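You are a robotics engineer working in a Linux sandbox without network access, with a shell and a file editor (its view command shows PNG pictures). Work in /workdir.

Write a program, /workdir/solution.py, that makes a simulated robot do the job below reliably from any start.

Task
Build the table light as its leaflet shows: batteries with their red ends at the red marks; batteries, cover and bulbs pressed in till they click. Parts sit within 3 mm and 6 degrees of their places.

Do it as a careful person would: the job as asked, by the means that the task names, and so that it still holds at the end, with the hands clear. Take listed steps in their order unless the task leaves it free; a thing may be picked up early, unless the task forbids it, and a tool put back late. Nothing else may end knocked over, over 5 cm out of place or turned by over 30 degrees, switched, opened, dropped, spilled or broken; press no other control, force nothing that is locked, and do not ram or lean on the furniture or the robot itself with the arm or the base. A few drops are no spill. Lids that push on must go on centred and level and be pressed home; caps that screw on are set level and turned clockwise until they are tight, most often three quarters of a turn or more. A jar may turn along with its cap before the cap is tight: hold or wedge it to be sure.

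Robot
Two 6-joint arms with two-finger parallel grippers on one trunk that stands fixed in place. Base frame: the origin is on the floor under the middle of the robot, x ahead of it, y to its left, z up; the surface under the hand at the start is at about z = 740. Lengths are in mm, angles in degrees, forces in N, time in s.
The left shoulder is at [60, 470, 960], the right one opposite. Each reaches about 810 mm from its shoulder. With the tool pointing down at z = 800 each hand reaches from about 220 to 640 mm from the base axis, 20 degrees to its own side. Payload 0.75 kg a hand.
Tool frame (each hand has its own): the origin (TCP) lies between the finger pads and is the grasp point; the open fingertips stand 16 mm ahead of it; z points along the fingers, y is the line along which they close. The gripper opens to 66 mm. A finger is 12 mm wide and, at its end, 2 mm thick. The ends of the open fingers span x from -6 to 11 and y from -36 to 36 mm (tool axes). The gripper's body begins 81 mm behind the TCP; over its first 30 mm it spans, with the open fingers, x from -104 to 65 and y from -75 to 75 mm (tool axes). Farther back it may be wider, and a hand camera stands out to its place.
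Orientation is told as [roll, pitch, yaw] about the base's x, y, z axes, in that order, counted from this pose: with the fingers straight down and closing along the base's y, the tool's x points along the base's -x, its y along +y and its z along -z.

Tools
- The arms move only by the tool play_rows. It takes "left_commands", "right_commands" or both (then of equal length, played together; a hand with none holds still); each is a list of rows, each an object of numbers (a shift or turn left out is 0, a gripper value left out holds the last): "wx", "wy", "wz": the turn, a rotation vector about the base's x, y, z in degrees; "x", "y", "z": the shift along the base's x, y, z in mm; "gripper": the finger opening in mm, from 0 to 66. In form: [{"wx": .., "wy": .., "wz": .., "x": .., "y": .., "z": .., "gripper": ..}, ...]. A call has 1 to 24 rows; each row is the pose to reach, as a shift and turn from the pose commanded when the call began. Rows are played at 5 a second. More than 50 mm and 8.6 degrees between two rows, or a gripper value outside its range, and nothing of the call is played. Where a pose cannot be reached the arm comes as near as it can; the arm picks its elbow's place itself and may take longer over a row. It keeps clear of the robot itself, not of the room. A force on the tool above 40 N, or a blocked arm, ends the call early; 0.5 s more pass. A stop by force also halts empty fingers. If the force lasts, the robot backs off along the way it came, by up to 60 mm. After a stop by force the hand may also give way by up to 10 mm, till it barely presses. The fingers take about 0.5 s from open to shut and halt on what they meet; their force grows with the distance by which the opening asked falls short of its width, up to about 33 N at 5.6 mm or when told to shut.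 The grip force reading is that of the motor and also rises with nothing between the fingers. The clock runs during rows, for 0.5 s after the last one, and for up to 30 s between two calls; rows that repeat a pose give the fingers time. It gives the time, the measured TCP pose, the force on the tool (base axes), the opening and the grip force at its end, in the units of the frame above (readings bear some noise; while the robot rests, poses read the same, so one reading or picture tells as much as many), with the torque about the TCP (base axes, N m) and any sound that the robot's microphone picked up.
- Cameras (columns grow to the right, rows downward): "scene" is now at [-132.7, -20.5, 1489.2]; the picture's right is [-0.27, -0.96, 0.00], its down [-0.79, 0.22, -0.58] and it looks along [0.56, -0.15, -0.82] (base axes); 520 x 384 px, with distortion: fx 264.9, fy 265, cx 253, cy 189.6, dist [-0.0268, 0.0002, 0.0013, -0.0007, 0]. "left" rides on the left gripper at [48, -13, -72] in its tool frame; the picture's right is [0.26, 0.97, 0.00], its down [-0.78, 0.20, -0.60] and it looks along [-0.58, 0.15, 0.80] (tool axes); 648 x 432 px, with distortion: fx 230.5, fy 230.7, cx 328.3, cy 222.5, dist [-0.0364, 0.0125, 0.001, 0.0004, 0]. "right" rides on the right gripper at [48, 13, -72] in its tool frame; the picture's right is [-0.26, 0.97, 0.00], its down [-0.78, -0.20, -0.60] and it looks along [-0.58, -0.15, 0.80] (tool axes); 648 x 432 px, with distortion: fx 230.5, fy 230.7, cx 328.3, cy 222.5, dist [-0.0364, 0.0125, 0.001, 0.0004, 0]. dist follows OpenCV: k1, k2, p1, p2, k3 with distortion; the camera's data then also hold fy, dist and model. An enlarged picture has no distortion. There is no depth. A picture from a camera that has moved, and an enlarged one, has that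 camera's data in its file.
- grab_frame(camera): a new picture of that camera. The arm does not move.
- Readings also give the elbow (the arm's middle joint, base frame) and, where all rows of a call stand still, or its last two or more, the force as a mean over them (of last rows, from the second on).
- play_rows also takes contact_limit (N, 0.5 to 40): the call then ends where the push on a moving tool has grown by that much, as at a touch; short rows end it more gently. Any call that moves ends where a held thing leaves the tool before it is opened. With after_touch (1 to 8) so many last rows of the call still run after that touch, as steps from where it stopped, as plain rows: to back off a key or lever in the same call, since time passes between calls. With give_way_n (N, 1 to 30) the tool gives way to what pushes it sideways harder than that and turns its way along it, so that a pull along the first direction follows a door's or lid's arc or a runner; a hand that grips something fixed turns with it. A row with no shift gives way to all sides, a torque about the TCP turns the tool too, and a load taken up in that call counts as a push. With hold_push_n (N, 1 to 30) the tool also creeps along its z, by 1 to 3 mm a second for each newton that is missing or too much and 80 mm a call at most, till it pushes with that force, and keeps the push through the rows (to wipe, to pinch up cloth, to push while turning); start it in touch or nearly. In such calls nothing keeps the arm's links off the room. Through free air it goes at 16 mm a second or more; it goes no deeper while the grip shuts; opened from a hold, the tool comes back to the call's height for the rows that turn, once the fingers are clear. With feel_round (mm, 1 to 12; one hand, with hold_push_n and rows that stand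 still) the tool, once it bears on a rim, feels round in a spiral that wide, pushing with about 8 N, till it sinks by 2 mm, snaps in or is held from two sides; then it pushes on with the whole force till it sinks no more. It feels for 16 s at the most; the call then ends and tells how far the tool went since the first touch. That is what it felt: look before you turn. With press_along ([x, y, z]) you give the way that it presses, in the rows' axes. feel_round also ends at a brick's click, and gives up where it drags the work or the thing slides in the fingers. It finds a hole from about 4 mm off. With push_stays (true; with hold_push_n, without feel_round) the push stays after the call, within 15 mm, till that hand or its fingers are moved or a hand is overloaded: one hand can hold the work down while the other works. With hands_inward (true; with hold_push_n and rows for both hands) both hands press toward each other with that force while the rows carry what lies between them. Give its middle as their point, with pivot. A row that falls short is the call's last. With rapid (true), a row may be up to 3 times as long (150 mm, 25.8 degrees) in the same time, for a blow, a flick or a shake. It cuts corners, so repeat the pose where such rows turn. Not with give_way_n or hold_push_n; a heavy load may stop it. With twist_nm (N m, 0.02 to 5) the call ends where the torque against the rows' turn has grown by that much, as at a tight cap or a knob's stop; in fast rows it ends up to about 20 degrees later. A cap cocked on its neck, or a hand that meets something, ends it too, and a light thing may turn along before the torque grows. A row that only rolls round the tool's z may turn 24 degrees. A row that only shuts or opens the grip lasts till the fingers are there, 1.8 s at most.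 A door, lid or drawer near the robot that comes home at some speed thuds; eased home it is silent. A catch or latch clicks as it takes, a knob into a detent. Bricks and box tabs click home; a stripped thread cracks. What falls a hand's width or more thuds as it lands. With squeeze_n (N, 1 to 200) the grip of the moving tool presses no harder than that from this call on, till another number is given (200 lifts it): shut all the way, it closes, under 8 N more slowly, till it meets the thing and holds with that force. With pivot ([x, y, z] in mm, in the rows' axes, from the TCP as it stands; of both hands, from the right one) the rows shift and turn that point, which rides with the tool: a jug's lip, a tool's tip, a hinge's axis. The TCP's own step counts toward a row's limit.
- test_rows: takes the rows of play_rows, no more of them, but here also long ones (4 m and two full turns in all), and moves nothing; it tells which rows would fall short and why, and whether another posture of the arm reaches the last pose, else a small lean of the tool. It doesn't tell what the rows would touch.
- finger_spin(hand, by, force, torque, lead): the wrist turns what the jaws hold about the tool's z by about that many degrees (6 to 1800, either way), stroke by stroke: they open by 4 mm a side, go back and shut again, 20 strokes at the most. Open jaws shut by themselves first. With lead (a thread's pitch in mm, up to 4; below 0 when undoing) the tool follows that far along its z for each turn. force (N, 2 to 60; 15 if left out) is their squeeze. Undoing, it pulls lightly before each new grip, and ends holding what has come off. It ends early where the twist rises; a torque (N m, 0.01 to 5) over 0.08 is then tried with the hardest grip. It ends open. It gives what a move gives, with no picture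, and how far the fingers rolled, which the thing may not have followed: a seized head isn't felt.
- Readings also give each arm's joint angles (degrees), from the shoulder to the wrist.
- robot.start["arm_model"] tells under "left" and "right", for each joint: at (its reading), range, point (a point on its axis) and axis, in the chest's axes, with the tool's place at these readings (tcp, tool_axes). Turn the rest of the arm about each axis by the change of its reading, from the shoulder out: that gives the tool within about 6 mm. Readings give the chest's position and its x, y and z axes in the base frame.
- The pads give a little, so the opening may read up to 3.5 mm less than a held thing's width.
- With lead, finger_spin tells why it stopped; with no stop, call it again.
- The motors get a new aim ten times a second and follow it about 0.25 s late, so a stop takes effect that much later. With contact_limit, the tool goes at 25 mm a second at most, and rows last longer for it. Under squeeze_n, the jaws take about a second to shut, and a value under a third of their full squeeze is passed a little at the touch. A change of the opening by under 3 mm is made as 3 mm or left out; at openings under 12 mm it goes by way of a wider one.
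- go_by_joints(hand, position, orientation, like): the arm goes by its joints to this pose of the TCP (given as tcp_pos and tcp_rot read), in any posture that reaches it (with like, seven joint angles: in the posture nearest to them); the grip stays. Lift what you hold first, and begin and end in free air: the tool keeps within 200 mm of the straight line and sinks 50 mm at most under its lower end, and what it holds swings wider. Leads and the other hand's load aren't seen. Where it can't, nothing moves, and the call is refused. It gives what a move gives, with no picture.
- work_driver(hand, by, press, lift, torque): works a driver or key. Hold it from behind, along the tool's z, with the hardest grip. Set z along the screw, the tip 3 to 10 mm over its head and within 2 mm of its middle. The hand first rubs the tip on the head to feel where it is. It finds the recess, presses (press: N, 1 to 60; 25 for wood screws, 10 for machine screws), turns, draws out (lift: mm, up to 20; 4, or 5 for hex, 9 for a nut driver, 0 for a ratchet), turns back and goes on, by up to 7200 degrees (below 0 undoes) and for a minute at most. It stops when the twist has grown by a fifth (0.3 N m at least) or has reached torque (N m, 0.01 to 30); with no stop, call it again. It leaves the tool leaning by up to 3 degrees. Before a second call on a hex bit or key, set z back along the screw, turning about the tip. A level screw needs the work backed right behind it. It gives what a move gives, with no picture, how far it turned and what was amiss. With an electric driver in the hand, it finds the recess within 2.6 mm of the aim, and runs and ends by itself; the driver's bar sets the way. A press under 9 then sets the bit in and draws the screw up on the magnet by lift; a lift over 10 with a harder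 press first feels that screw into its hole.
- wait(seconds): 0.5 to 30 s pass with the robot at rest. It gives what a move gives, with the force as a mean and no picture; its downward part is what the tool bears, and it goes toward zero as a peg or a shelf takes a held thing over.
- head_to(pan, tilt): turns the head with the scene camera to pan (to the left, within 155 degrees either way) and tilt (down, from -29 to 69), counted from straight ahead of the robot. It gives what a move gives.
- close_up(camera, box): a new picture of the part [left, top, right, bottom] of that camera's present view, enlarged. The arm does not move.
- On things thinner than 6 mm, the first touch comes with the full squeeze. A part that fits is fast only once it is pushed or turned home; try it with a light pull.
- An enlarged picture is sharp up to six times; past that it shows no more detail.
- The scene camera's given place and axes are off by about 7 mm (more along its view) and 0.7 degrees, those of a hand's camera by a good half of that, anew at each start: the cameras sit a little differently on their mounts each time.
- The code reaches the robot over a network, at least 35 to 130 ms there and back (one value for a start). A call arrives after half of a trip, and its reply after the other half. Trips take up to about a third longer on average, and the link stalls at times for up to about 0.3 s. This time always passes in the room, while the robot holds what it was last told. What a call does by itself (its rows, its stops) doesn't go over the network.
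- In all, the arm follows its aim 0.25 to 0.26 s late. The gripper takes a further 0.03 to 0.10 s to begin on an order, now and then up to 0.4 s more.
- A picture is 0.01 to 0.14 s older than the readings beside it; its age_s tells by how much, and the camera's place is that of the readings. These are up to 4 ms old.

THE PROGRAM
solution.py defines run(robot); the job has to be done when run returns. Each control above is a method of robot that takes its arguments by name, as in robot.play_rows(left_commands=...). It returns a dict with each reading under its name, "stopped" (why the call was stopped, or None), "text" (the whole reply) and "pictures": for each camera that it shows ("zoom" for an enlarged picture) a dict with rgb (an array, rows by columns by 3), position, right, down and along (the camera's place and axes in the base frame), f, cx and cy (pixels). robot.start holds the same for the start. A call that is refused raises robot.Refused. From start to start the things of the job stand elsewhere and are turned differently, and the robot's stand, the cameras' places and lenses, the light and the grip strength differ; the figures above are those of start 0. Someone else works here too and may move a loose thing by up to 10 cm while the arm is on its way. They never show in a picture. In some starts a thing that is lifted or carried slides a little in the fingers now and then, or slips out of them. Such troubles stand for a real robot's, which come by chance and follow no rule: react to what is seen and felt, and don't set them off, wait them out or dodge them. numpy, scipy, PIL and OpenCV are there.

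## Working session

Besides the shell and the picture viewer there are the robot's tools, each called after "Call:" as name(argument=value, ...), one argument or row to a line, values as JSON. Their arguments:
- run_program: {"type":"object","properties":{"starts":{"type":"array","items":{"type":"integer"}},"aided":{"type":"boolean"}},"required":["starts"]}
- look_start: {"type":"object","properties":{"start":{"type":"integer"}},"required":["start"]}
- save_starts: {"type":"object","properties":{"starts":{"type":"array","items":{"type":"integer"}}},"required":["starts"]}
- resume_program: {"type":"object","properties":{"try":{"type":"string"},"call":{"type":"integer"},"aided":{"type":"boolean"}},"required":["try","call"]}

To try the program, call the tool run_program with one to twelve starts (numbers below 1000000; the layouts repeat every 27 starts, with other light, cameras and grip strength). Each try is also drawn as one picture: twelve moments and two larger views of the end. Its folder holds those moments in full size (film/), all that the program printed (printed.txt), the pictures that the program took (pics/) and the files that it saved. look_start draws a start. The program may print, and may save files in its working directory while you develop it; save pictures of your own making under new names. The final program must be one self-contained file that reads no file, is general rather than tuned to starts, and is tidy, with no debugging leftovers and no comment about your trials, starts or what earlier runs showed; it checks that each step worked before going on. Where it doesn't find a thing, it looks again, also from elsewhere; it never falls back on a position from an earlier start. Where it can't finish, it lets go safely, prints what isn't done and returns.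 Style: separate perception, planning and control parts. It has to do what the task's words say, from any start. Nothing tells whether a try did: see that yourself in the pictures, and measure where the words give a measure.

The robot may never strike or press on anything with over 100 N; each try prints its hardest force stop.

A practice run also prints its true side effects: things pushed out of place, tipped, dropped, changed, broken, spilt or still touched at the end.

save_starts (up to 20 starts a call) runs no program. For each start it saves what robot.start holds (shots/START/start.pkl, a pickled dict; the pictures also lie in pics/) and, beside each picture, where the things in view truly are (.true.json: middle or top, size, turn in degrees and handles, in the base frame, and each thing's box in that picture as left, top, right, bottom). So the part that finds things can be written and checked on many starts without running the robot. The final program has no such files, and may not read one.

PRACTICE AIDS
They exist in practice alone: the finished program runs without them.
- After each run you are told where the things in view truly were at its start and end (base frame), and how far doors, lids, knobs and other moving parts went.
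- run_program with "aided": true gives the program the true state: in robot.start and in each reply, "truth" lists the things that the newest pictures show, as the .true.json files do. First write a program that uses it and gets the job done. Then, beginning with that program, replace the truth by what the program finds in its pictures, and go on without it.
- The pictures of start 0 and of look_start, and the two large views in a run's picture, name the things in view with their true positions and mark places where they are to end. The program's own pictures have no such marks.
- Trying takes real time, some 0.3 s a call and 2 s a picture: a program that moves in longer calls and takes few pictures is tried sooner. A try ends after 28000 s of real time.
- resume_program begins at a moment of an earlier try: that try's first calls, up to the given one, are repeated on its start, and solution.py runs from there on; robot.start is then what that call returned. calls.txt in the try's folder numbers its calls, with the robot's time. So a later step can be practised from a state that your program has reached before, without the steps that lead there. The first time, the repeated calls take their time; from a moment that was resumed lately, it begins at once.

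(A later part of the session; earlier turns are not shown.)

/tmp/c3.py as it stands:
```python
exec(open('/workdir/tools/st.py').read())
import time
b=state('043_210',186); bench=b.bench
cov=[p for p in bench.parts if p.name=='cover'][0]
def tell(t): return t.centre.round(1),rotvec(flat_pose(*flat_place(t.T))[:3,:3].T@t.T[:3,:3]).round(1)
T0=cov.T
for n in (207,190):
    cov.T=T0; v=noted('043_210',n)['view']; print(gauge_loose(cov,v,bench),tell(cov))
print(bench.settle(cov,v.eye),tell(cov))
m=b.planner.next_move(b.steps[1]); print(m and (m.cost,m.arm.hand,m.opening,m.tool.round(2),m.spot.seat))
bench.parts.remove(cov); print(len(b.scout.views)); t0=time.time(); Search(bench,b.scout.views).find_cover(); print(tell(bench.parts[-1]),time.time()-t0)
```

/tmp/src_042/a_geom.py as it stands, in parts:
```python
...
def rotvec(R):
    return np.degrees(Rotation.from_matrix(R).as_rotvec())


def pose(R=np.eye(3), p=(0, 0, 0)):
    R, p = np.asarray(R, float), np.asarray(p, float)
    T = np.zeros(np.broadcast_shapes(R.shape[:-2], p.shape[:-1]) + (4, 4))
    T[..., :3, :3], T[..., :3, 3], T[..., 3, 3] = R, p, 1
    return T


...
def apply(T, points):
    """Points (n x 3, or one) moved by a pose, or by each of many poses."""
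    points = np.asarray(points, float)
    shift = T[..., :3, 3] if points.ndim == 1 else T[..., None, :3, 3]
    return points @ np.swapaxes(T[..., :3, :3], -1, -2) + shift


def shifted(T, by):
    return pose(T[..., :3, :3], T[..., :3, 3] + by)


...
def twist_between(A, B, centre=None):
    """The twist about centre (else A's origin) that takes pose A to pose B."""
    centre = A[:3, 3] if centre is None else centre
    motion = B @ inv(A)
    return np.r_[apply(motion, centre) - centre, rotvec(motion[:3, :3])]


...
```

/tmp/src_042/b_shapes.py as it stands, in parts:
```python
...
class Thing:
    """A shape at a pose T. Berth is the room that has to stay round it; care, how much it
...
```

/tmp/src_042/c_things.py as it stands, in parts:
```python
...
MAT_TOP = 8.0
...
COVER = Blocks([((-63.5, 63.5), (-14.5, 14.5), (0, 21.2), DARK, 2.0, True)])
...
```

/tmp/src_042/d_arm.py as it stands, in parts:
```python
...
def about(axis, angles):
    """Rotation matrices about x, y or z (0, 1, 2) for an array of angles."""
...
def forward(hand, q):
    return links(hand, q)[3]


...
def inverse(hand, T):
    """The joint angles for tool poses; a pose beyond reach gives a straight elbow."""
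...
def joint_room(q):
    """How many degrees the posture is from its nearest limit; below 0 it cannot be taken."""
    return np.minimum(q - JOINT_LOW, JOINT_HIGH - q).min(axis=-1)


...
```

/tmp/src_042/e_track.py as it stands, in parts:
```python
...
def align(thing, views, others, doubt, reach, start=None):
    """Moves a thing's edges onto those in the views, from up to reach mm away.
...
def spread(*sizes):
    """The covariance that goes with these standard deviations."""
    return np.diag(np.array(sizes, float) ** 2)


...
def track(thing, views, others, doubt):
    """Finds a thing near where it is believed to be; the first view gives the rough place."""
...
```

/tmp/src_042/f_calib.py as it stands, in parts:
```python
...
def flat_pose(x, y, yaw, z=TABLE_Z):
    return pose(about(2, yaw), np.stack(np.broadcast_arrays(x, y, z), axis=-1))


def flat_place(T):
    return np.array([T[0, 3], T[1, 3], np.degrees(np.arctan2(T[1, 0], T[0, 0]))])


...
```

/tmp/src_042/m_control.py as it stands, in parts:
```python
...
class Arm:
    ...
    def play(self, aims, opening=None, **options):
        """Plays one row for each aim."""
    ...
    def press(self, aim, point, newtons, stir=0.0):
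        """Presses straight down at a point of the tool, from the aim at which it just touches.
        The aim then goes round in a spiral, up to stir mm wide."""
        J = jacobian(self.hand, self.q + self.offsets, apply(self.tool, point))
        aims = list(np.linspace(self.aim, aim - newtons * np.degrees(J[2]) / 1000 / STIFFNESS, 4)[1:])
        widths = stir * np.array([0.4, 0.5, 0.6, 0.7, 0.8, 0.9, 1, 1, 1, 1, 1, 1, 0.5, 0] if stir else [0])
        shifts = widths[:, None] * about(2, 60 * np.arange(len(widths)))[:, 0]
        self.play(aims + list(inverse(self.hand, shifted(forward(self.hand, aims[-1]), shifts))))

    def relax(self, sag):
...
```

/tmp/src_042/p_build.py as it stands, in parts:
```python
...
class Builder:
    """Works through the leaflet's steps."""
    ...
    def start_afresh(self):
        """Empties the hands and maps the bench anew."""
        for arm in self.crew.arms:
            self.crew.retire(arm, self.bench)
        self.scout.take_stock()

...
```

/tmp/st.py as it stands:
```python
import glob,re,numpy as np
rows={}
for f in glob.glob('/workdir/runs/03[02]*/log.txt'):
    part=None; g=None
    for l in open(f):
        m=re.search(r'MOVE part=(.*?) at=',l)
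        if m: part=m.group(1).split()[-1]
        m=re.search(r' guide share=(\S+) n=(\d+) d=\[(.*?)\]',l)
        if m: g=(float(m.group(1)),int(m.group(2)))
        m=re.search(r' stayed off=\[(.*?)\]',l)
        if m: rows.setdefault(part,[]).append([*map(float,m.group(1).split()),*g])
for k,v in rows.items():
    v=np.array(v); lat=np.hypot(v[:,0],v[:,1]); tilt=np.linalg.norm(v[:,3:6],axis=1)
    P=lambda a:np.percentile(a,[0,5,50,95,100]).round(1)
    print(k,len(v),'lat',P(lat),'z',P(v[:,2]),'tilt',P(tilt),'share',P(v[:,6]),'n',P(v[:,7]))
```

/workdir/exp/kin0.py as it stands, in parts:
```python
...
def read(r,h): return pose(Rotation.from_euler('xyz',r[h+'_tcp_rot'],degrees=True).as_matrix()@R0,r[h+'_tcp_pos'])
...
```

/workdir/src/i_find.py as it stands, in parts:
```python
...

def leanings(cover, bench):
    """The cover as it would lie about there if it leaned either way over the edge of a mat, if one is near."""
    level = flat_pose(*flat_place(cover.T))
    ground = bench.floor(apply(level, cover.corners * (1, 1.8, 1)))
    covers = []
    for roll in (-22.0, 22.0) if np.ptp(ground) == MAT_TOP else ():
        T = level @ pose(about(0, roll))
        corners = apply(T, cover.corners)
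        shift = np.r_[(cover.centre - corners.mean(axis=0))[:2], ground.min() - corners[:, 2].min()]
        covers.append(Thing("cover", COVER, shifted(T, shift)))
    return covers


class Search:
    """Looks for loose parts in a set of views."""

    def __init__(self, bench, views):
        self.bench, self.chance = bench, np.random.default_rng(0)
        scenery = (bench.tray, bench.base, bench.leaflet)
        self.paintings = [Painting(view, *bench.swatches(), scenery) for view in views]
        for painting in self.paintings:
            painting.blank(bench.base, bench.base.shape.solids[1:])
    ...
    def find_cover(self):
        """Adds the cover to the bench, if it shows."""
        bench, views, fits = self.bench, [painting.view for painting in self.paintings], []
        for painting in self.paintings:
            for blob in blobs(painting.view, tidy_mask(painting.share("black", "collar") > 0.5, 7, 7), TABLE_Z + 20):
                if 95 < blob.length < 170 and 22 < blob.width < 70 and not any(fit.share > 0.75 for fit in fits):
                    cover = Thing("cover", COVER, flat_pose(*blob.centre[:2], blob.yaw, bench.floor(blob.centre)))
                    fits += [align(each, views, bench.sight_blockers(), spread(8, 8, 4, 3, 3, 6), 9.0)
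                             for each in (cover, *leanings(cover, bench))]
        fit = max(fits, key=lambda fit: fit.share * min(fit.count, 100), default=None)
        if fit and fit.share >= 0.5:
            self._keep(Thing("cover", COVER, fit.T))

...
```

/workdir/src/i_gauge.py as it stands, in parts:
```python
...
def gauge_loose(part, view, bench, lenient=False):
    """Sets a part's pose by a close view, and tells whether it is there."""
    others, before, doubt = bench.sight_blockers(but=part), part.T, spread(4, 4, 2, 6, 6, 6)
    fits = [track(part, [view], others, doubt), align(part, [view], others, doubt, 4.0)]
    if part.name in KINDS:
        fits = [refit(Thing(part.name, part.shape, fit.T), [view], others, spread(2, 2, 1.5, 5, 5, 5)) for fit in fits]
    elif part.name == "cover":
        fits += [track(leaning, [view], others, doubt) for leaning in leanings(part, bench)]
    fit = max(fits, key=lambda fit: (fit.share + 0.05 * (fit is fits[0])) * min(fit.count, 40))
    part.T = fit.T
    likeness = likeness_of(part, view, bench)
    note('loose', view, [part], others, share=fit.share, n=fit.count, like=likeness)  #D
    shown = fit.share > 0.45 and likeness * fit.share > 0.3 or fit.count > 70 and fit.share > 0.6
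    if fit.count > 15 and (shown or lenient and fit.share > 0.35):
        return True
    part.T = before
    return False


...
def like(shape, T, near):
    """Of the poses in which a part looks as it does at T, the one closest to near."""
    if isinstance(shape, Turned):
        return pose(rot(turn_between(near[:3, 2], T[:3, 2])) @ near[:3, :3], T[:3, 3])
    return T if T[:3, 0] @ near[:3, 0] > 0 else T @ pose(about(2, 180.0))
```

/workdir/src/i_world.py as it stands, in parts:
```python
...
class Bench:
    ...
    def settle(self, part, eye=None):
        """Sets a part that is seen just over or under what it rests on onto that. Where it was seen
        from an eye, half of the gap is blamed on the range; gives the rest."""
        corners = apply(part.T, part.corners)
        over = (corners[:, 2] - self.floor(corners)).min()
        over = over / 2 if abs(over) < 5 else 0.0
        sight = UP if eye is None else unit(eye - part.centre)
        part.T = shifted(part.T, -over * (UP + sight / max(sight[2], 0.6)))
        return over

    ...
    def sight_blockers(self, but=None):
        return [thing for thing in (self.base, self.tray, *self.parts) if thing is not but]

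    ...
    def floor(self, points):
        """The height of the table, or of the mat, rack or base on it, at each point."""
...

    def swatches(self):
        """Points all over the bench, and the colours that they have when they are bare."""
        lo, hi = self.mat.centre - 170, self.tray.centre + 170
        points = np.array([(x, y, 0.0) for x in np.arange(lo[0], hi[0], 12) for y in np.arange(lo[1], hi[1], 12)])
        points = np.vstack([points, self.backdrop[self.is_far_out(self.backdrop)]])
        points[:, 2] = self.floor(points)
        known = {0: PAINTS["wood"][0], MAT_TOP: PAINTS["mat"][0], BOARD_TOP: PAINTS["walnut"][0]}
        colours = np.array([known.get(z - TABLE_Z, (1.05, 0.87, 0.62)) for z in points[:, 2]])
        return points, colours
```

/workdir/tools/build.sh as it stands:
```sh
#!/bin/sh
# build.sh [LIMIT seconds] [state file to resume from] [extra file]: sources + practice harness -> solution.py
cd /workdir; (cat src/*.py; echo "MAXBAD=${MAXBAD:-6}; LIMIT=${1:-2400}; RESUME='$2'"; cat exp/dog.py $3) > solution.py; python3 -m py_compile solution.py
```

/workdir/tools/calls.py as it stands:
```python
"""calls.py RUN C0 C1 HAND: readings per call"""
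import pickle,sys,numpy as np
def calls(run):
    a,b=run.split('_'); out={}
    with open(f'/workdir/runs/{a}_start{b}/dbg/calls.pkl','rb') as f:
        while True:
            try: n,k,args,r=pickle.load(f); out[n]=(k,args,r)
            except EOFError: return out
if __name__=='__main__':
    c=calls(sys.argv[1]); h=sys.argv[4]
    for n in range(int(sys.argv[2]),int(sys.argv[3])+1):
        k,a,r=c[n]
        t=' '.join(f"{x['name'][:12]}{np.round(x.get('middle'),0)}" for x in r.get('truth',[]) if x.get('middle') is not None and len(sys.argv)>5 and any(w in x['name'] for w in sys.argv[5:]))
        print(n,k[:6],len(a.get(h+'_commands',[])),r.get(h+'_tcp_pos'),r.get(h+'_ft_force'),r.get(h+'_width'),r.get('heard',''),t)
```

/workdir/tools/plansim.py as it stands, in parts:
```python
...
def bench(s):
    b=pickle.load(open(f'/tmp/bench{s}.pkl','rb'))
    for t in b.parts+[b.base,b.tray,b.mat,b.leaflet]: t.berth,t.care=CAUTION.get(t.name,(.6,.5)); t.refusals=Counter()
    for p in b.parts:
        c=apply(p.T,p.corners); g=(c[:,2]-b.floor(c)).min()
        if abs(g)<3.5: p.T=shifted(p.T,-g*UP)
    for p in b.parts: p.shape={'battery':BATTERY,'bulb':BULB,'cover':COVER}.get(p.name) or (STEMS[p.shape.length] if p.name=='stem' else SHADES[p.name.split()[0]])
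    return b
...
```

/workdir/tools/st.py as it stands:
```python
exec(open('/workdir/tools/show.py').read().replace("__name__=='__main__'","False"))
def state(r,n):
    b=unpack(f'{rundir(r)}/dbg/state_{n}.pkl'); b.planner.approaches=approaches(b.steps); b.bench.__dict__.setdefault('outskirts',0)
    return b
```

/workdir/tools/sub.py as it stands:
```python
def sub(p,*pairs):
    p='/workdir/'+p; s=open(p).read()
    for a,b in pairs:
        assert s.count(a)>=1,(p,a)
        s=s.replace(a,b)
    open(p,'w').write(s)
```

View /workdir/v/a.png

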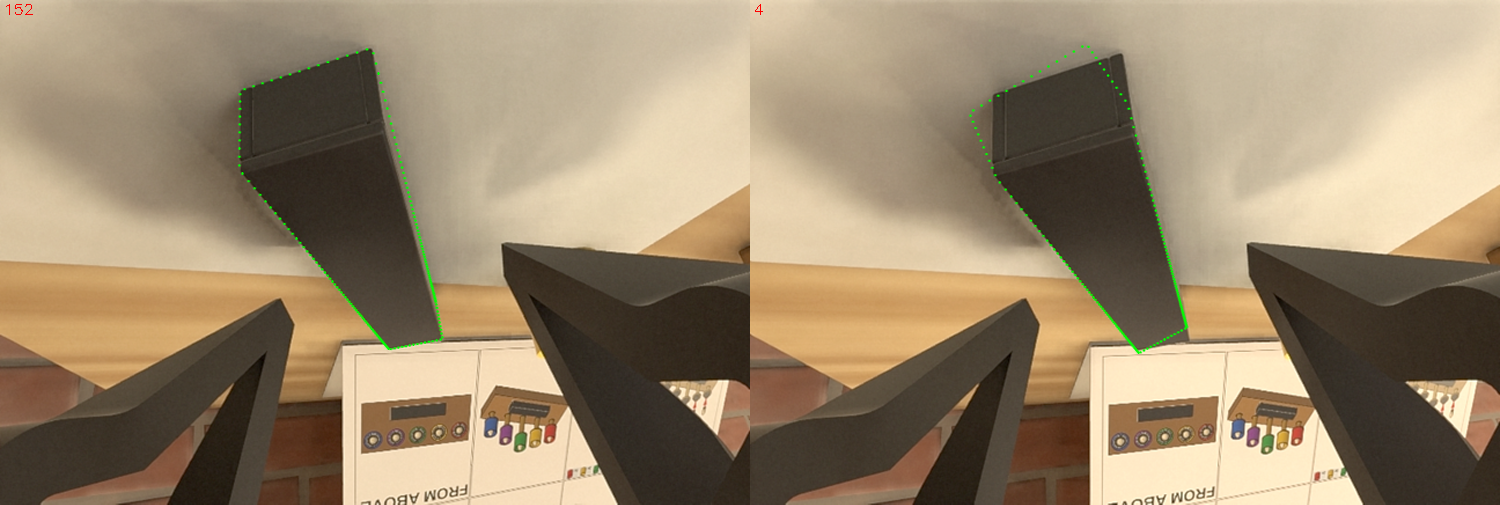

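```bash
cd /workdir; python3 - <<'E'
exec(open('/workdir/tools/sub.py').read())
s=open('/workdir/src/i_find.py').read()
a=s.index('def leanings('); b=s.index('class Search:')
s=s[:a]+'''def leaning_fits(cover, views, bench):
    """Fits of a cover that may lean either way over the edge of a mat, as far as they have it rest there."""
    level, fits = flat_pose(*flat_place(cover.T)), []
    ground = bench.floor(apply(level, cover.corners * (1, 1.8, 1)))
    for roll in (-22.0, 22.0) if np.ptp(ground) == MAT_TOP else ():
        T = level @ pose(about(0, roll))
        corners = apply(T, cover.corners)
        T = shifted(T, np.r_[(cover.centre - corners.mean(axis=0))[:2], ground.min() - corners[:, 2].min()])
        fits.append(track(Thing("cover", COVER, T), views, bench.sight_blockers(but=cover), spread(4, 4, 2, 6, 6, 6)))
    return [fit for fit in fits if abs(bench.over_floor(apply(fit.T, cover.corners))) < 2.5]


'''+s[b:]
open('/workdir/src/i_find.py','w').write(s)
sub('src/i_find.py',
('''                    fits += [align(each, views, bench.sight_blockers(), spread(8, 8, 4, 3, 3, 6), 9.0)
                             for each in (cover, *leanings(cover, bench))]
''','''                    fits.append(align(cover, views, bench.sight_blockers(), spread(8, 8, 4, 3, 3, 6), 9.0))
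                    fits += leaning_fits(Thing("cover", COVER, fits[-1].T), views, bench)
'''))
sub('src/i_gauge.py',('''[track(leaning, [view], others, doubt) for leaning in leanings(part, bench)]''','leaning_fits(part, [view], bench)'))
sub('src/i_world.py',('''        corners = apply(part.T, part.corners)
        over = (corners[:, 2] - self.floor(corners)).min()
''','''        over = self.over_floor(apply(part.T, part.corners))
'''),('''    def swatches(self):
''','''    def over_floor(self, points):
        """By how much the points clear what is under them."""
        return (points[:, 2] - self.floor(points)).min()

    def swatches(self):
'''))
E
python3 /tmp/c3.py
cat > /tmp/c5.py <<'E'
exec(open('/workdir/tools/st.py').read())
def tell(T): return rotvec(flat_pose(*flat_place(T))[:3,:3].T@T[:3,:3]).round(0)[:2]
for run in sorted(sum([_g.glob(f'/workdir/runs/{b}_start*') for b in ('035','036','037','043')],[])):
    r=run.split('/')[-1]
    sts=sorted(int(f.split('_')[-1][:-4]) for f in _g.glob(run+'/dbg/state_*.pkl'))
    b=state(r,sts[0]); covs=[p for p in b.bench.parts if p.name=='cover']
    if not covs: print(r,'none'); continue
    cov=covs[0]; b.bench.parts.remove(cov); Search(b.bench,b.scout.views).find_cover(); new=b.bench.parts[-1]
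    d=twist_between(cov.T,like(COVER,new.T,cov.T),cov.centre)
    if new.name!='cover' or np.abs(d).max()>2.5: print(r,new.name,tell(cov.T),tell(new.T),d.round(1))
E
python3 /tmp/c5.py
```

```text
True (array([ 332.1, -283. ,  755.4]), array([-22. ,  -0.2,  -0. ]))
True (array([ 332.7, -284. ,  755.6]), array([-22.7,  -0.5,  -0.1]))
-0.19636883052498888 (array([ 332.7, -284. ,  755.9]), array([-22.7,  -0.5,  -0.1]))
(np.float64(1.0783351642369539), 'right', np.float64(41.0), array([[  -0.11,   -0.92,    0.37,  328.81],
       [  -0.95,   -0.  ,   -0.3 , -278.03],
       [   0.28,   -0.39,   -0.88,  765.12],
       [   0.  ,    0.  ,    0.  ,    1.  ]]), <__main__.Seat object at 0x7f0a3b1aca50>)
13
(array([ 331.7, -282.7,  754.4]), array([-22.7,  -0.1,  -0. ])) 1.1880311965942383Traceback (most recent call last):
  File "/tmp/c5.py", line 8, in <module>
    cov=covs[0]; b.bench.parts.remove(cov); Search(b.bench,b.scout.views).find_cover(); new=b.bench.parts[-1]
                                            ~~~~~~^^^^^^^^^^^^^^^^^^^^^^^
  File "/workdir/src/i_find.py", line 216, in __init__
    self.paintings = [Painting(view, *bench.swatches(), scenery) for view in views]
                                      ~~~~~~~~~~~~~~^^
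  File "/workdir/src/i_world.py", line 160, in swatches
    points = np.vstack([points, self.backdrop[self.is_far_out(self.backdrop)]])
                                ^^^^^^^^^^^^^
AttributeError: 'Bench' object has no attribute 'backdrop'
```

```bash
cd /workdir; sed -i "s/b.bench.__dict__.setdefault('outskirts',0)/b.bench.__dict__.setdefault('outskirts',0); b.bench.__dict__.setdefault('backdrop',np.zeros((0,3)))/" tools/st.py; python3 /tmp/c5.py
```

```text
035_start75 cover [-0. -0.] [-24.  -0.] [  0.8  -0.3   1.7   0.  -23.3  -0.1]
036_start102 cover [-3.  0.] [-22.  -0.] [  0.8  -0.1  -3.2   0.5 -18.9   0.2]
043_start210 cover [ 5. -0.] [-23.  -0.] [  1.2  -0.2   1.1   0.3 -27.5  -0. ]
```

```bash
cd /workdir; echo "STOP_AT='stem'; AIMS[:2]=[(3.2,0),(-3.2,0)]" > /tmp/stop.py; MAXBAD=6 tools/build.sh 1500 /workdir/runs/043_start219/dbg/state_156.pkl /tmp/stop.py
```

```text
(no output)
```

Call:
resume_program(
  try="043_start219",
  call=156,
  aided=true,
)

```text
start 219: the program ran to its end; ended at 269 s after 67 calls; force stops 0; side effects: none; picture: runs/045_start219/film.png
truly, at the start (base frame, mm): table light base middle [558.0, 10.0, 761.0], turned -179.0 degrees; short stem middle [571.0, 351.0, 778.0], turned 93.0 degrees; red shade middle [398.0, -278.0, 768.0], turned -132.0 degrees; medium stem middle [328.0, 446.0, 780.0], turned 69.0 degrees; yellow shade middle [651.0, -137.0, 768.0], turned 14.0 degrees; tall stem middle [325.0, 321.0, 790.0], turned 150.0 degrees; green shade middle [465.0, -274.0, 768.0], turned -100.0 degrees; medium stem middle [409.0, 215.0, 789.0], turned 92.0 degrees; purple shade middle [526.0, -114.0, 768.0], turned 21.0 degrees; short stem middle [420.0, 152.0, 758.0], turned -14.0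 degrees; blue shade middle [394.0, -142.0, 768.0], turned -32.0 degrees; push-in bulb middle [675.0, 391.0, 755.0], turned -49.0 degrees; push-in bulb middle [586.0, 227.0, 755.0], turned -77.0 degrees; push-in bulb middle [558.0, 414.0, 755.0], turned -124.0 degrees; push-in bulb middle [649.0, 336.0, 755.0], turned 153.0 degrees; push-in bulb middle [512.0, 218.0, 755.0], turned 127.0 degrees
truly, at the end (base frame, mm): table light base middle [498.0, 19.0, 761.0], turned -175.0 degrees; short stem middle [572.0, 351.0, 778.0], turned 93.0 degrees; red shade middle [398.0, -278.0, 768.0], turned -132.0 degrees; medium stem middle [328.0, 446.0, 780.0], turned 69.0 degrees; yellow shade middle [651.0, -137.0, 768.0], turned 14.0 degrees; tall stem middle [325.0, 321.0, 790.0], turned 150.0 degrees; green shade middle [465.0, -274.0, 768.0], turned -100.0 degrees; medium stem middle [409.0, 215.0, 789.0], turned 92.0 degrees; purple shade middle [526.0, -114.0, 768.0], turned 21.0 degrees; short stem middle [420.0, 152.0, 758.0], turned -15.0 degrees; blue shade middle [394.0, -142.0, 768.0], turned -32.0 degrees; push-in bulb middle [586.0, 227.0, 755.0], turned -82.0 degrees; push-in bulb middle [558.0, 414.0, 755.0], turned -128.0 degrees; battery cover middle [496.0, 46.0, 781.0], turned 5.0 degrees; red tiffin tin middle [379.0, 602.0, 763.0], turned -90.0 degrees; tiffin lid middle [430.0, 498.0, 754.0], turned 90.0 degrees
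stop at stem
```

```bash
cd /workdir; grep -v " close \| held \| guide " runs/045_start219/log.txt | cut -c1-150
```

```text
1 c156 0s MOVE part=cover at=[644 -225 759] arm=right cost=2.69 to=[497 46 770] seat=True
4 c158 200s loose share=0.78 n=174 like=1.00
5 c158 200s inspect d=[1.0 -0.0 -0.2 0.9 0.5 -0.2] over=0.74 grip=[0.0 -36 0.0] w=29.00 open=41.00 cost=2.70
16 c167 211s grip miss=[0.5 0.1 1.0 -0.5 0.4 -0.2] width=28.50 f=[-6.4 -2.1 1.5] ff=26.70
35 c181 225s lined miss=[-0.4 0.7 18.4 -0.5 -0.0 -0.2] f=[-4.3 -5.9 0.7] q=[56.1 67.6 31.2 -28.9 62.1 61.2]
37 c183 228s enter N=3.00 miss=[2.0 0.9 11.6 -0.1 -0.4 0.3] f=[1.9 2.8 3.3] click=0
38 c184 229s enter N=7.00 miss=[-0.7 0.7 4.1 -0.3 0.1 0.4] f=[1.0 3.5 7.0] click=0
39 c185 231s press N=5.36 miss=[1.0 1.5 4.0 -0.3 -0.1 0.1] f=[0.1 -1.3 5.4] click=0 w=28.50
40 c186 232s press N=12.06 miss=[1.5 1.3 2.7 -0.2 -0.5 0.5] f=[-1.4 0.0 14.5] click=0 w=28.50
44 c189 236s seated off=[5.5 1.2 10.8 -0.0 1.1 0.0] home=False f=[-4.5 -7.3 0.9] slid=0.00 lowest=2.68
59 c200 246s lined miss=[0.6 -0.5 11.4 0.8 -0.9 0.6] f=[2.2 4.5 2.7] q=[57.1 65.1 38.6 -33.1 55.8 66.1]
61 c202 249s enter N=3.00 miss=[0.6 -0.7 10.9 0.7 -0.9 0.8] f=[-1.3 -0.6 4.2] click=0
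62 c203 250s enter N=7.00 miss=[-0.8 -1.9 7.3 0.3 -0.4 0.4] f=[-5.5 -8.2 8.5] click=0
63 c204 251s press N=5.36 miss=[0.2 -0.6 6.0 0.5 -0.9 0.8] f=[1.2 2.8 10.5] click=0 w=28.20
64 c205 253s press N=12.06 miss=[0.4 -0.6 6.1 0.5 -1.0 0.8] f=[-0.9 -0.4 18.0] click=0 w=28.20
65 c206 257s stir miss=[2.0 -0.8 0.1 0.5 -0.8 0.5] f=[7.4 9.3 3.7] click=0
66 c207 258s heard what=snap
67 c207 258s press N=17.69 miss=[2.1 -0.7 -1.1 0.7 -0.8 0.8] f=[7.6 10.0 16.3] click=1 w=28.20
68 c223 268s base share=0.90 place=[500.4 22.8 -174.5]
```

```bash
cd /workdir; grep -E "^(4[0-9]) " runs/045_start219/log.txt | cut -c1-220; python3 tools/calls.py 045_219 183 192 right
```

```text
40 c186 232s press N=12.06 miss=[1.5 1.3 2.7 -0.2 -0.5 0.5] f=[-1.4 0.0 14.5] click=0 w=28.50
42 c189 236s held share=0.90 n=106 d=[-0.0 0.0 -0.4 0.4 1.3 -0.0] w=28.50
43 c189 236s guide share=0.91 n=117 d=[1.4 5.3 0.1 -0.1 0.2 -0.3]
44 c189 236s seated off=[5.5 1.2 10.8 -0.0 1.1 0.0] home=False f=[-4.5 -7.3 0.9] slid=0.00 lowest=2.68
46 c191 237s held share=0.91 n=105 d=[-0.0 0.1 -0.1 -0.7 -0.1 0.3] w=28.50
47 c191 237s guide share=0.80 n=70 d=[-0.2 0.7 0.3 -0.0 0.1 0.2]
49 c193 239s held share=0.91 n=106 d=[0.0 -0.0 0.1 0.4 0.2 -0.1] w=28.50
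183 play_r 4 [504.0, 34.9, 800.0] [1.9, 2.8, 3.3] 28.5  
184 play_r 4 [501.5, 34.7, 792.6] [1.0, 3.5, 7.0] 28.5  
185 play_r 4 [503.1, 35.6, 792.4] [0.1, -1.3, 5.4] 28.5  
186 play_r 4 [503.5, 35.2, 791.1] [-1.4, 0.0, 14.5] 28.5  
187 play_r 17 [502.1, 37.1, 791.3] [-9.6, -13.4, 6.5] 28.5  
188 play_r 3 [506.0, 40.7, 800.2] [-4.5, -7.3, 0.9] 28.5  
189 close_ 0 None None None  
190 play_r 6 [508.3, 46.1, 838.0] [-0.7, 0.0, -2.5] 28.5  
191 close_ 0 None None None  
192 play_r 4 [495.5, 40.1, 816.1] [8.3, 12.7, -2.8] 28.5  
```

```bash
cd /workdir; python3 - <<'E'
exec(open('/workdir/tools/calls.py').read().split("if __name__")[0])
c=calls('045_219')
k,a,r=c[187]; print({x:y for x,y in r.items() if 'reach' in x or x in('stopped',)}); print(r['text'][-900:])
E
```

```text
{'stopped': None, 'right hand out of reach, approached as far as the arm can': 'row 9 (row 9: joint 2 at its end (1 is at the shoulder); short by 6.0 mm and 0.0 degrees)'}
.2, 640.8, 1084.9]
left_tcp_rot: [-0.3, -0.4, 50.0]
left_ft_force: [1.4, 0.5, -0.4]
left_wrist_torque: [0.03, 0.01, 0.02]
left_width: 27.9
left_finger_force: 0.1
left_joint angles: [-49.7, -25.5, 0.0, 110.1, 0.3, 95.0, 0.3]
left_elbow: [11.0, 413.1, 1256.1]
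right_tcp_pos: [502.1, 37.1, 791.3]
right_tcp_rot: [0.1, -33.5, 4.5]
right_ft_force: [-9.6, -13.4, 6.5]
right_wrist_torque: [-0.01, -0.23, 0.13]
right_width: 28.5
right_finger_force: 27.0
right_joint angles: [56.3, 70.1, 0.0, 29.0, -29.3, 61.9, 61.4]
right_elbow: [227.9, -218.1, 1006.1]
right hand out of reach, approached as far as the arm can: row 9 (row 9: joint 2 at its end (1 is at the shoulder); short by 6.0 mm and 0.0 degrees)
right joints allow a turn about the tool's z of: [110.0, -230.0]
chest position: [0.0, -0.2, 960.0]
chest axes: [[1.0, 0.0, 0.0002], [0.0, 1.0, 0.0001], [-0.0002, -0.0001, 1.0]]
head pan, tilt: [0.0, 52.0]
```

```bash
cd /workdir; sed -n 1,100p src/d_arm.py
```

```text
# ======================================================================================
# The arms and grippers: geometry (six joint angles q, in degrees)
# ======================================================================================

SIDE = {"left": -1.0, "right": 1.0}
SHOULDER = {hand: np.array([60.0, -470.0 * side, 960.0]) for hand, side in SIDE.items()}
UPPER_ARM = np.array([59.55, 0.0, 300.0])
FOREARM = 300.0
WRIST_TO_TCP = 199.7
TOOL_DOWN = np.diag([-1.0, 1.0, -1.0])
FINGERTIP = 16.0
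FULL_OPENING = 66.0

# The wrist is kept bent one way, so that no path crosses its singularity.
JOINT_LOW = np.array([-120.0, -95.0, 22.0, -168.0, 14.0, -168.0])
JOINT_HIGH = np.array([120.0, 70.5, 165.0, 168.0, 120.0, 168.0])
PARKED = np.array([-50.0, -25.0, 110.0, 0.0, 95.0, 0.0])
READY = np.array([20.0, -15.0, 88.0, 0.0, 95.0, 0.0])


def about(axis, angles):
    """Rotation matrices about x, y or z (0, 1, 2) for an array of angles."""
    angles = np.radians(np.asarray(angles, float))
    i, j = (axis + 1) % 3, (axis + 2) % 3
    R = np.zeros(angles.shape + (3, 3))
    R[..., axis, axis] = 1
    R[..., i, i] = R[..., j, j] = np.cos(angles)
    R[..., j, i] = np.sin(angles)
    R[..., i, j] = -R[..., j, i]
    return R


def links(hand, q):
    """The elbow, the wrist, the six joint axes and the tool's pose."""
    side, q = SIDE[hand], np.moveaxis(np.asarray(q, float), -1, 0)
    waist = about(2, side * q[0])
    elbow = SHOULDER[hand] + waist @ about(1, q[1]) @ UPPER_ARM
    forearm = waist @ about(1, q[1] + q[2]) @ about(2, side * q[3])
    wrist = elbow + FOREARM * forearm[..., 2]
    tool = forearm @ about(1, q[4]) @ about(2, side * q[5])
    axes = [side * waist[..., 2], waist[..., 1], waist[..., 1],
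            side * forearm[..., 2], forearm[..., 1], side * tool[..., 2]]
    return elbow, wrist, axes, pose(tool, wrist + WRIST_TO_TCP * tool[..., 2])


def forward(hand, q):
    return links(hand, q)[3]


def jacobian(hand, q, point):
    """The twist (mm, degrees) of a point that rides on the tool, for a degree of each joint."""
    elbow, wrist, axes, _ = links(hand, q)
    pivots = np.array([SHOULDER[hand], SHOULDER[hand], elbow, wrist, wrist, wrist])
    return np.c_[np.radians(np.cross(axes, point - pivots)), axes].T


def inverse(hand, T):
    """The joint angles for tool poses; a pose beyond reach gives a straight elbow."""
    side, R = SIDE[hand], T[..., :3, :3]
    x, y, z = np.moveaxis(T[..., :3, 3] - WRIST_TO_TCP * R[..., 2] - SHOULDER[hand], -1, 0)
    upper, crank = np.linalg.norm(UPPER_ARM), np.arctan2(UPPER_ARM[0], UPPER_ARM[2])
    span = np.sqrt(x * x + y * y + z * z)
    bend = np.arccos(np.clip((span ** 2 - upper ** 2 - FOREARM ** 2) / (2 * upper * FOREARM), -1, 1))
    lift = np.arctan2(FOREARM * np.sin(bend), upper + FOREARM * np.cos(bend))
    waist, shoulder, elbow = np.degrees(
        [np.arctan2(y, x), np.arctan2(np.hypot(x, y), z) - lift - crank, bend + crank])
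    M = np.swapaxes(about(2, waist) @ about(1, shoulder + elbow), -1, -2) @ R
    roll, pitch, spin = np.degrees([np.arctan2(M[..., 1, 2], M[..., 0, 2]),
                                    np.arccos(np.clip(M[..., 2, 2], -1, 1)),
                                    np.arctan2(M[..., 2, 1], -M[..., 2, 0])])
    return np.stack([side * waist, shoulder, elbow, side * roll, pitch, side * spin], axis=-1)


def joint_room(q):
    """How many degrees the posture is from its nearest limit; below 0 it cannot be taken."""
    return np.minimum(q - JOINT_LOW, JOINT_HIGH - q).min(axis=-1)


def sharpened(hand, q, T):
    """The joint angles near q that give the tool pose T, which is read more finely than they."""
    near = forward(hand, q)
    J = jacobian(hand, q, near[:3, 3])
    return q + np.linalg.solve(J.T @ J + 0.3 * np.eye(6), J.T @ twist_between(near, T))


def read_posture(reply, hand):
    R = Rotation.from_euler("xyz", reply[hand + "_tcp_rot"], degrees=True).as_matrix() @ TOOL_DOWN
    q = np.delete(np.array(reply[hand + "_joint angles"], float), 2)
    return sharpened(hand, q, pose(R, reply[hand + "_tcp_pos"]))


# A finger's cross sections: z, half its width about PAD_X, and its inner and outer face beyond
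# the opening.
PAD_X = 3.5
FINGER = [(16, 5.0, 0.0, 2.3), (4, 9.2, 0.0, 7.6), (-30, 21.5, 3.7, 23.5), (-48, 28.5, 5.2, 28.5),
          (-71, 20.5, 7.0, 28.5)]
HAND_BOXES = [((-25, 18), (-76, 76), (-98, -71)), ((-44, 26), (-22, 22), (-215, -97)),
              ((-120, -42), (-24, 24), (-142, -96)), ((15, 64), (-36, 36), (-100, -68))]
```

```bash
cd /workdir; python3 - <<'E'
exec(open('/workdir/tools/sub.py').read())
sub('src/m_control.py',('''        self.play(aims + list(inverse(self.hand, shifted(forward(self.hand, aims[-1]), shifts))))
''','''        stirred = inverse(self.hand, shifted(forward(self.hand, aims[-1]), shifts))
        self.play(aims + [each if joint_room(each) > 0.5 else aims[-1] for each in stirred])
'''))
E
cat > /tmp/stop.py <<'E'
STOP_AT='stem'
_b=Builder.build
def _bb(s): s.start_afresh(); _b(s)
Builder.build=_bb
E
MAXBAD=6 tools/build.sh 1500 /workdir/runs/043_start219/dbg/state_363.pkl /tmp/stop.py
```

```text
(no output)
```

Call:
resume_program(
  try="043_start219",
  call=363,
  aided=true,
)

```text
start 219: the program ran to its end; ended at 483 s after 67 calls; force stops 0; side effects: none; picture: runs/046_start219/film.png
truly, at the start (base frame, mm): table light base middle [558.0, 10.0, 761.0], turned -179.0 degrees; short stem middle [571.0, 351.0, 778.0], turned 93.0 degrees; red shade middle [398.0, -278.0, 768.0], turned -132.0 degrees; medium stem middle [328.0, 446.0, 780.0], turned 69.0 degrees; yellow shade middle [651.0, -137.0, 768.0], turned 14.0 degrees; tall stem middle [325.0, 321.0, 790.0], turned 150.0 degrees; green shade middle [465.0, -274.0, 768.0], turned -100.0 degrees; medium stem middle [409.0, 215.0, 789.0], turned 92.0 degrees; purple shade middle [526.0, -114.0, 768.0], turned 21.0 degrees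; short stem middle [420.0, 152.0, 758.0], turned -14.0 degrees; blue shade middle [394.0, -142.0, 768.0], turned -32.0 degrees; push-in bulb middle [675.0, 391.0, 755.0], turned -49.0 degrees; push-in bulb middle [586.0, 227.0, 755.0], turned -77.0 degrees; push-in bulb middle [558.0, 414.0, 755.0], turned -124.0 degrees; push-in bulb middle [649.0, 336.0, 755.0], turned 153.0 degrees; push-in bulb middle [512.0, 218.0, 755.0], turned 127.0 degrees
truly, at the end (base frame, mm): table light base middle [497.0, 15.0, 761.0], turned -174.0 degrees; short stem middle [572.0, 351.0, 778.0], turned 93.0 degrees; red shade middle [398.0, -278.0, 768.0], turned -132.0 degrees; medium stem middle [328.0, 446.0, 780.0], turned 69.0 degrees; yellow shade middle [651.0, -137.0, 768.0], turned 14.0 degrees; tall stem middle [325.0, 321.0, 790.0], turned 150.0 degrees; green shade middle [465.0, -274.0, 768.0], turned -100.0 degrees; medium stem middle [409.0, 215.0, 789.0], turned 92.0 degrees; purple shade middle [526.0, -114.0, 768.0], turned 21.0 degrees; short stem middle [420.0, 152.0, 758.0], turned -15.0 degrees; blue shade middle [394.0, -142.0, 768.0], turned -32.0 degrees; push-in bulb middle [586.0, 227.0, 755.0], turned -82.0 degrees; push-in bulb middle [558.0, 414.0, 755.0], turned -128.0 degrees; battery cover middle [494.0, 42.0, 781.0], turned 6.0 degrees; red tiffin tin middle [379.0, 602.0, 763.0], turned -90.0 degrees; tiffin lid middle [430.0, 498.0, 754.0], turned 90.0 degrees
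stop at stem
```

```bash
cd /workdir; grep -v " close \| held sh\| guide \| tour " runs/046_start219/log.txt | cut -c1-150
```

```text
1 c373 403s base share=0.84 place=[500.1 17.9 -173.6]
26 c390 426s search missing={} doubtful=stem[420. 156.]0.46
30 c393 445s search missing={} doubtful=stem[419. 156.]0.48
31 c393 445s MOVE part=cover at=[495 45 781] arm=left cost=0.97 to=[495 45 770] seat=True
34 c395 452s loose share=0.69 n=154 like=1.00
35 c395 452s inspect d=[0.4 -0.2 2.0 -0.3 1.8 -1.3] over=1.19 grip=[0.0 18.0 0.0] w=29.00 open=41.00 cost=1.02
45 c403 461s grip miss=[-0.3 0.3 -0.8 0.4 0.2 0.3] width=28.20 f=[-5.8 7.5 2.8] ff=26.70
59 c412 469s lined miss=[0.1 -0.0 13.4 -0.0 -0.0 0.1] f=[0.3 -0.1 1.0] q=[48.9 56.5 48.9 -12.2 64.9 -122.3]
61 c414 471s enter N=3.00 miss=[-0.8 1.3 4.5 0.3 0.1 0.0] f=[0.8 -0.9 0.9] click=0
62 c415 473s press N=5.50 miss=[-0.7 0.6 1.0 0.3 -0.0 -0.1] f=[-5.2 6.2 9.3] click=0 w=28.20
63 c416 474s heard what=snap
64 c416 474s press N=12.38 miss=[-0.8 0.7 -0.3 0.4 -0.0 -0.1] f=[-3.5 3.9 16.6] click=1 w=28.20
65 c430 483s base share=0.94 place=[498.9 18.7 -173.7]
```

```bash
cd /workdir; rm -rf runs/033_* runs/034_*/pics runs/035_*/pics runs/036_*/pics runs/037_*/pics; MAXBAD=12 tools/build.sh 4800; df -h . | tail -1
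```

```text
/dev/vda        252G   39G   43G  48% /
```

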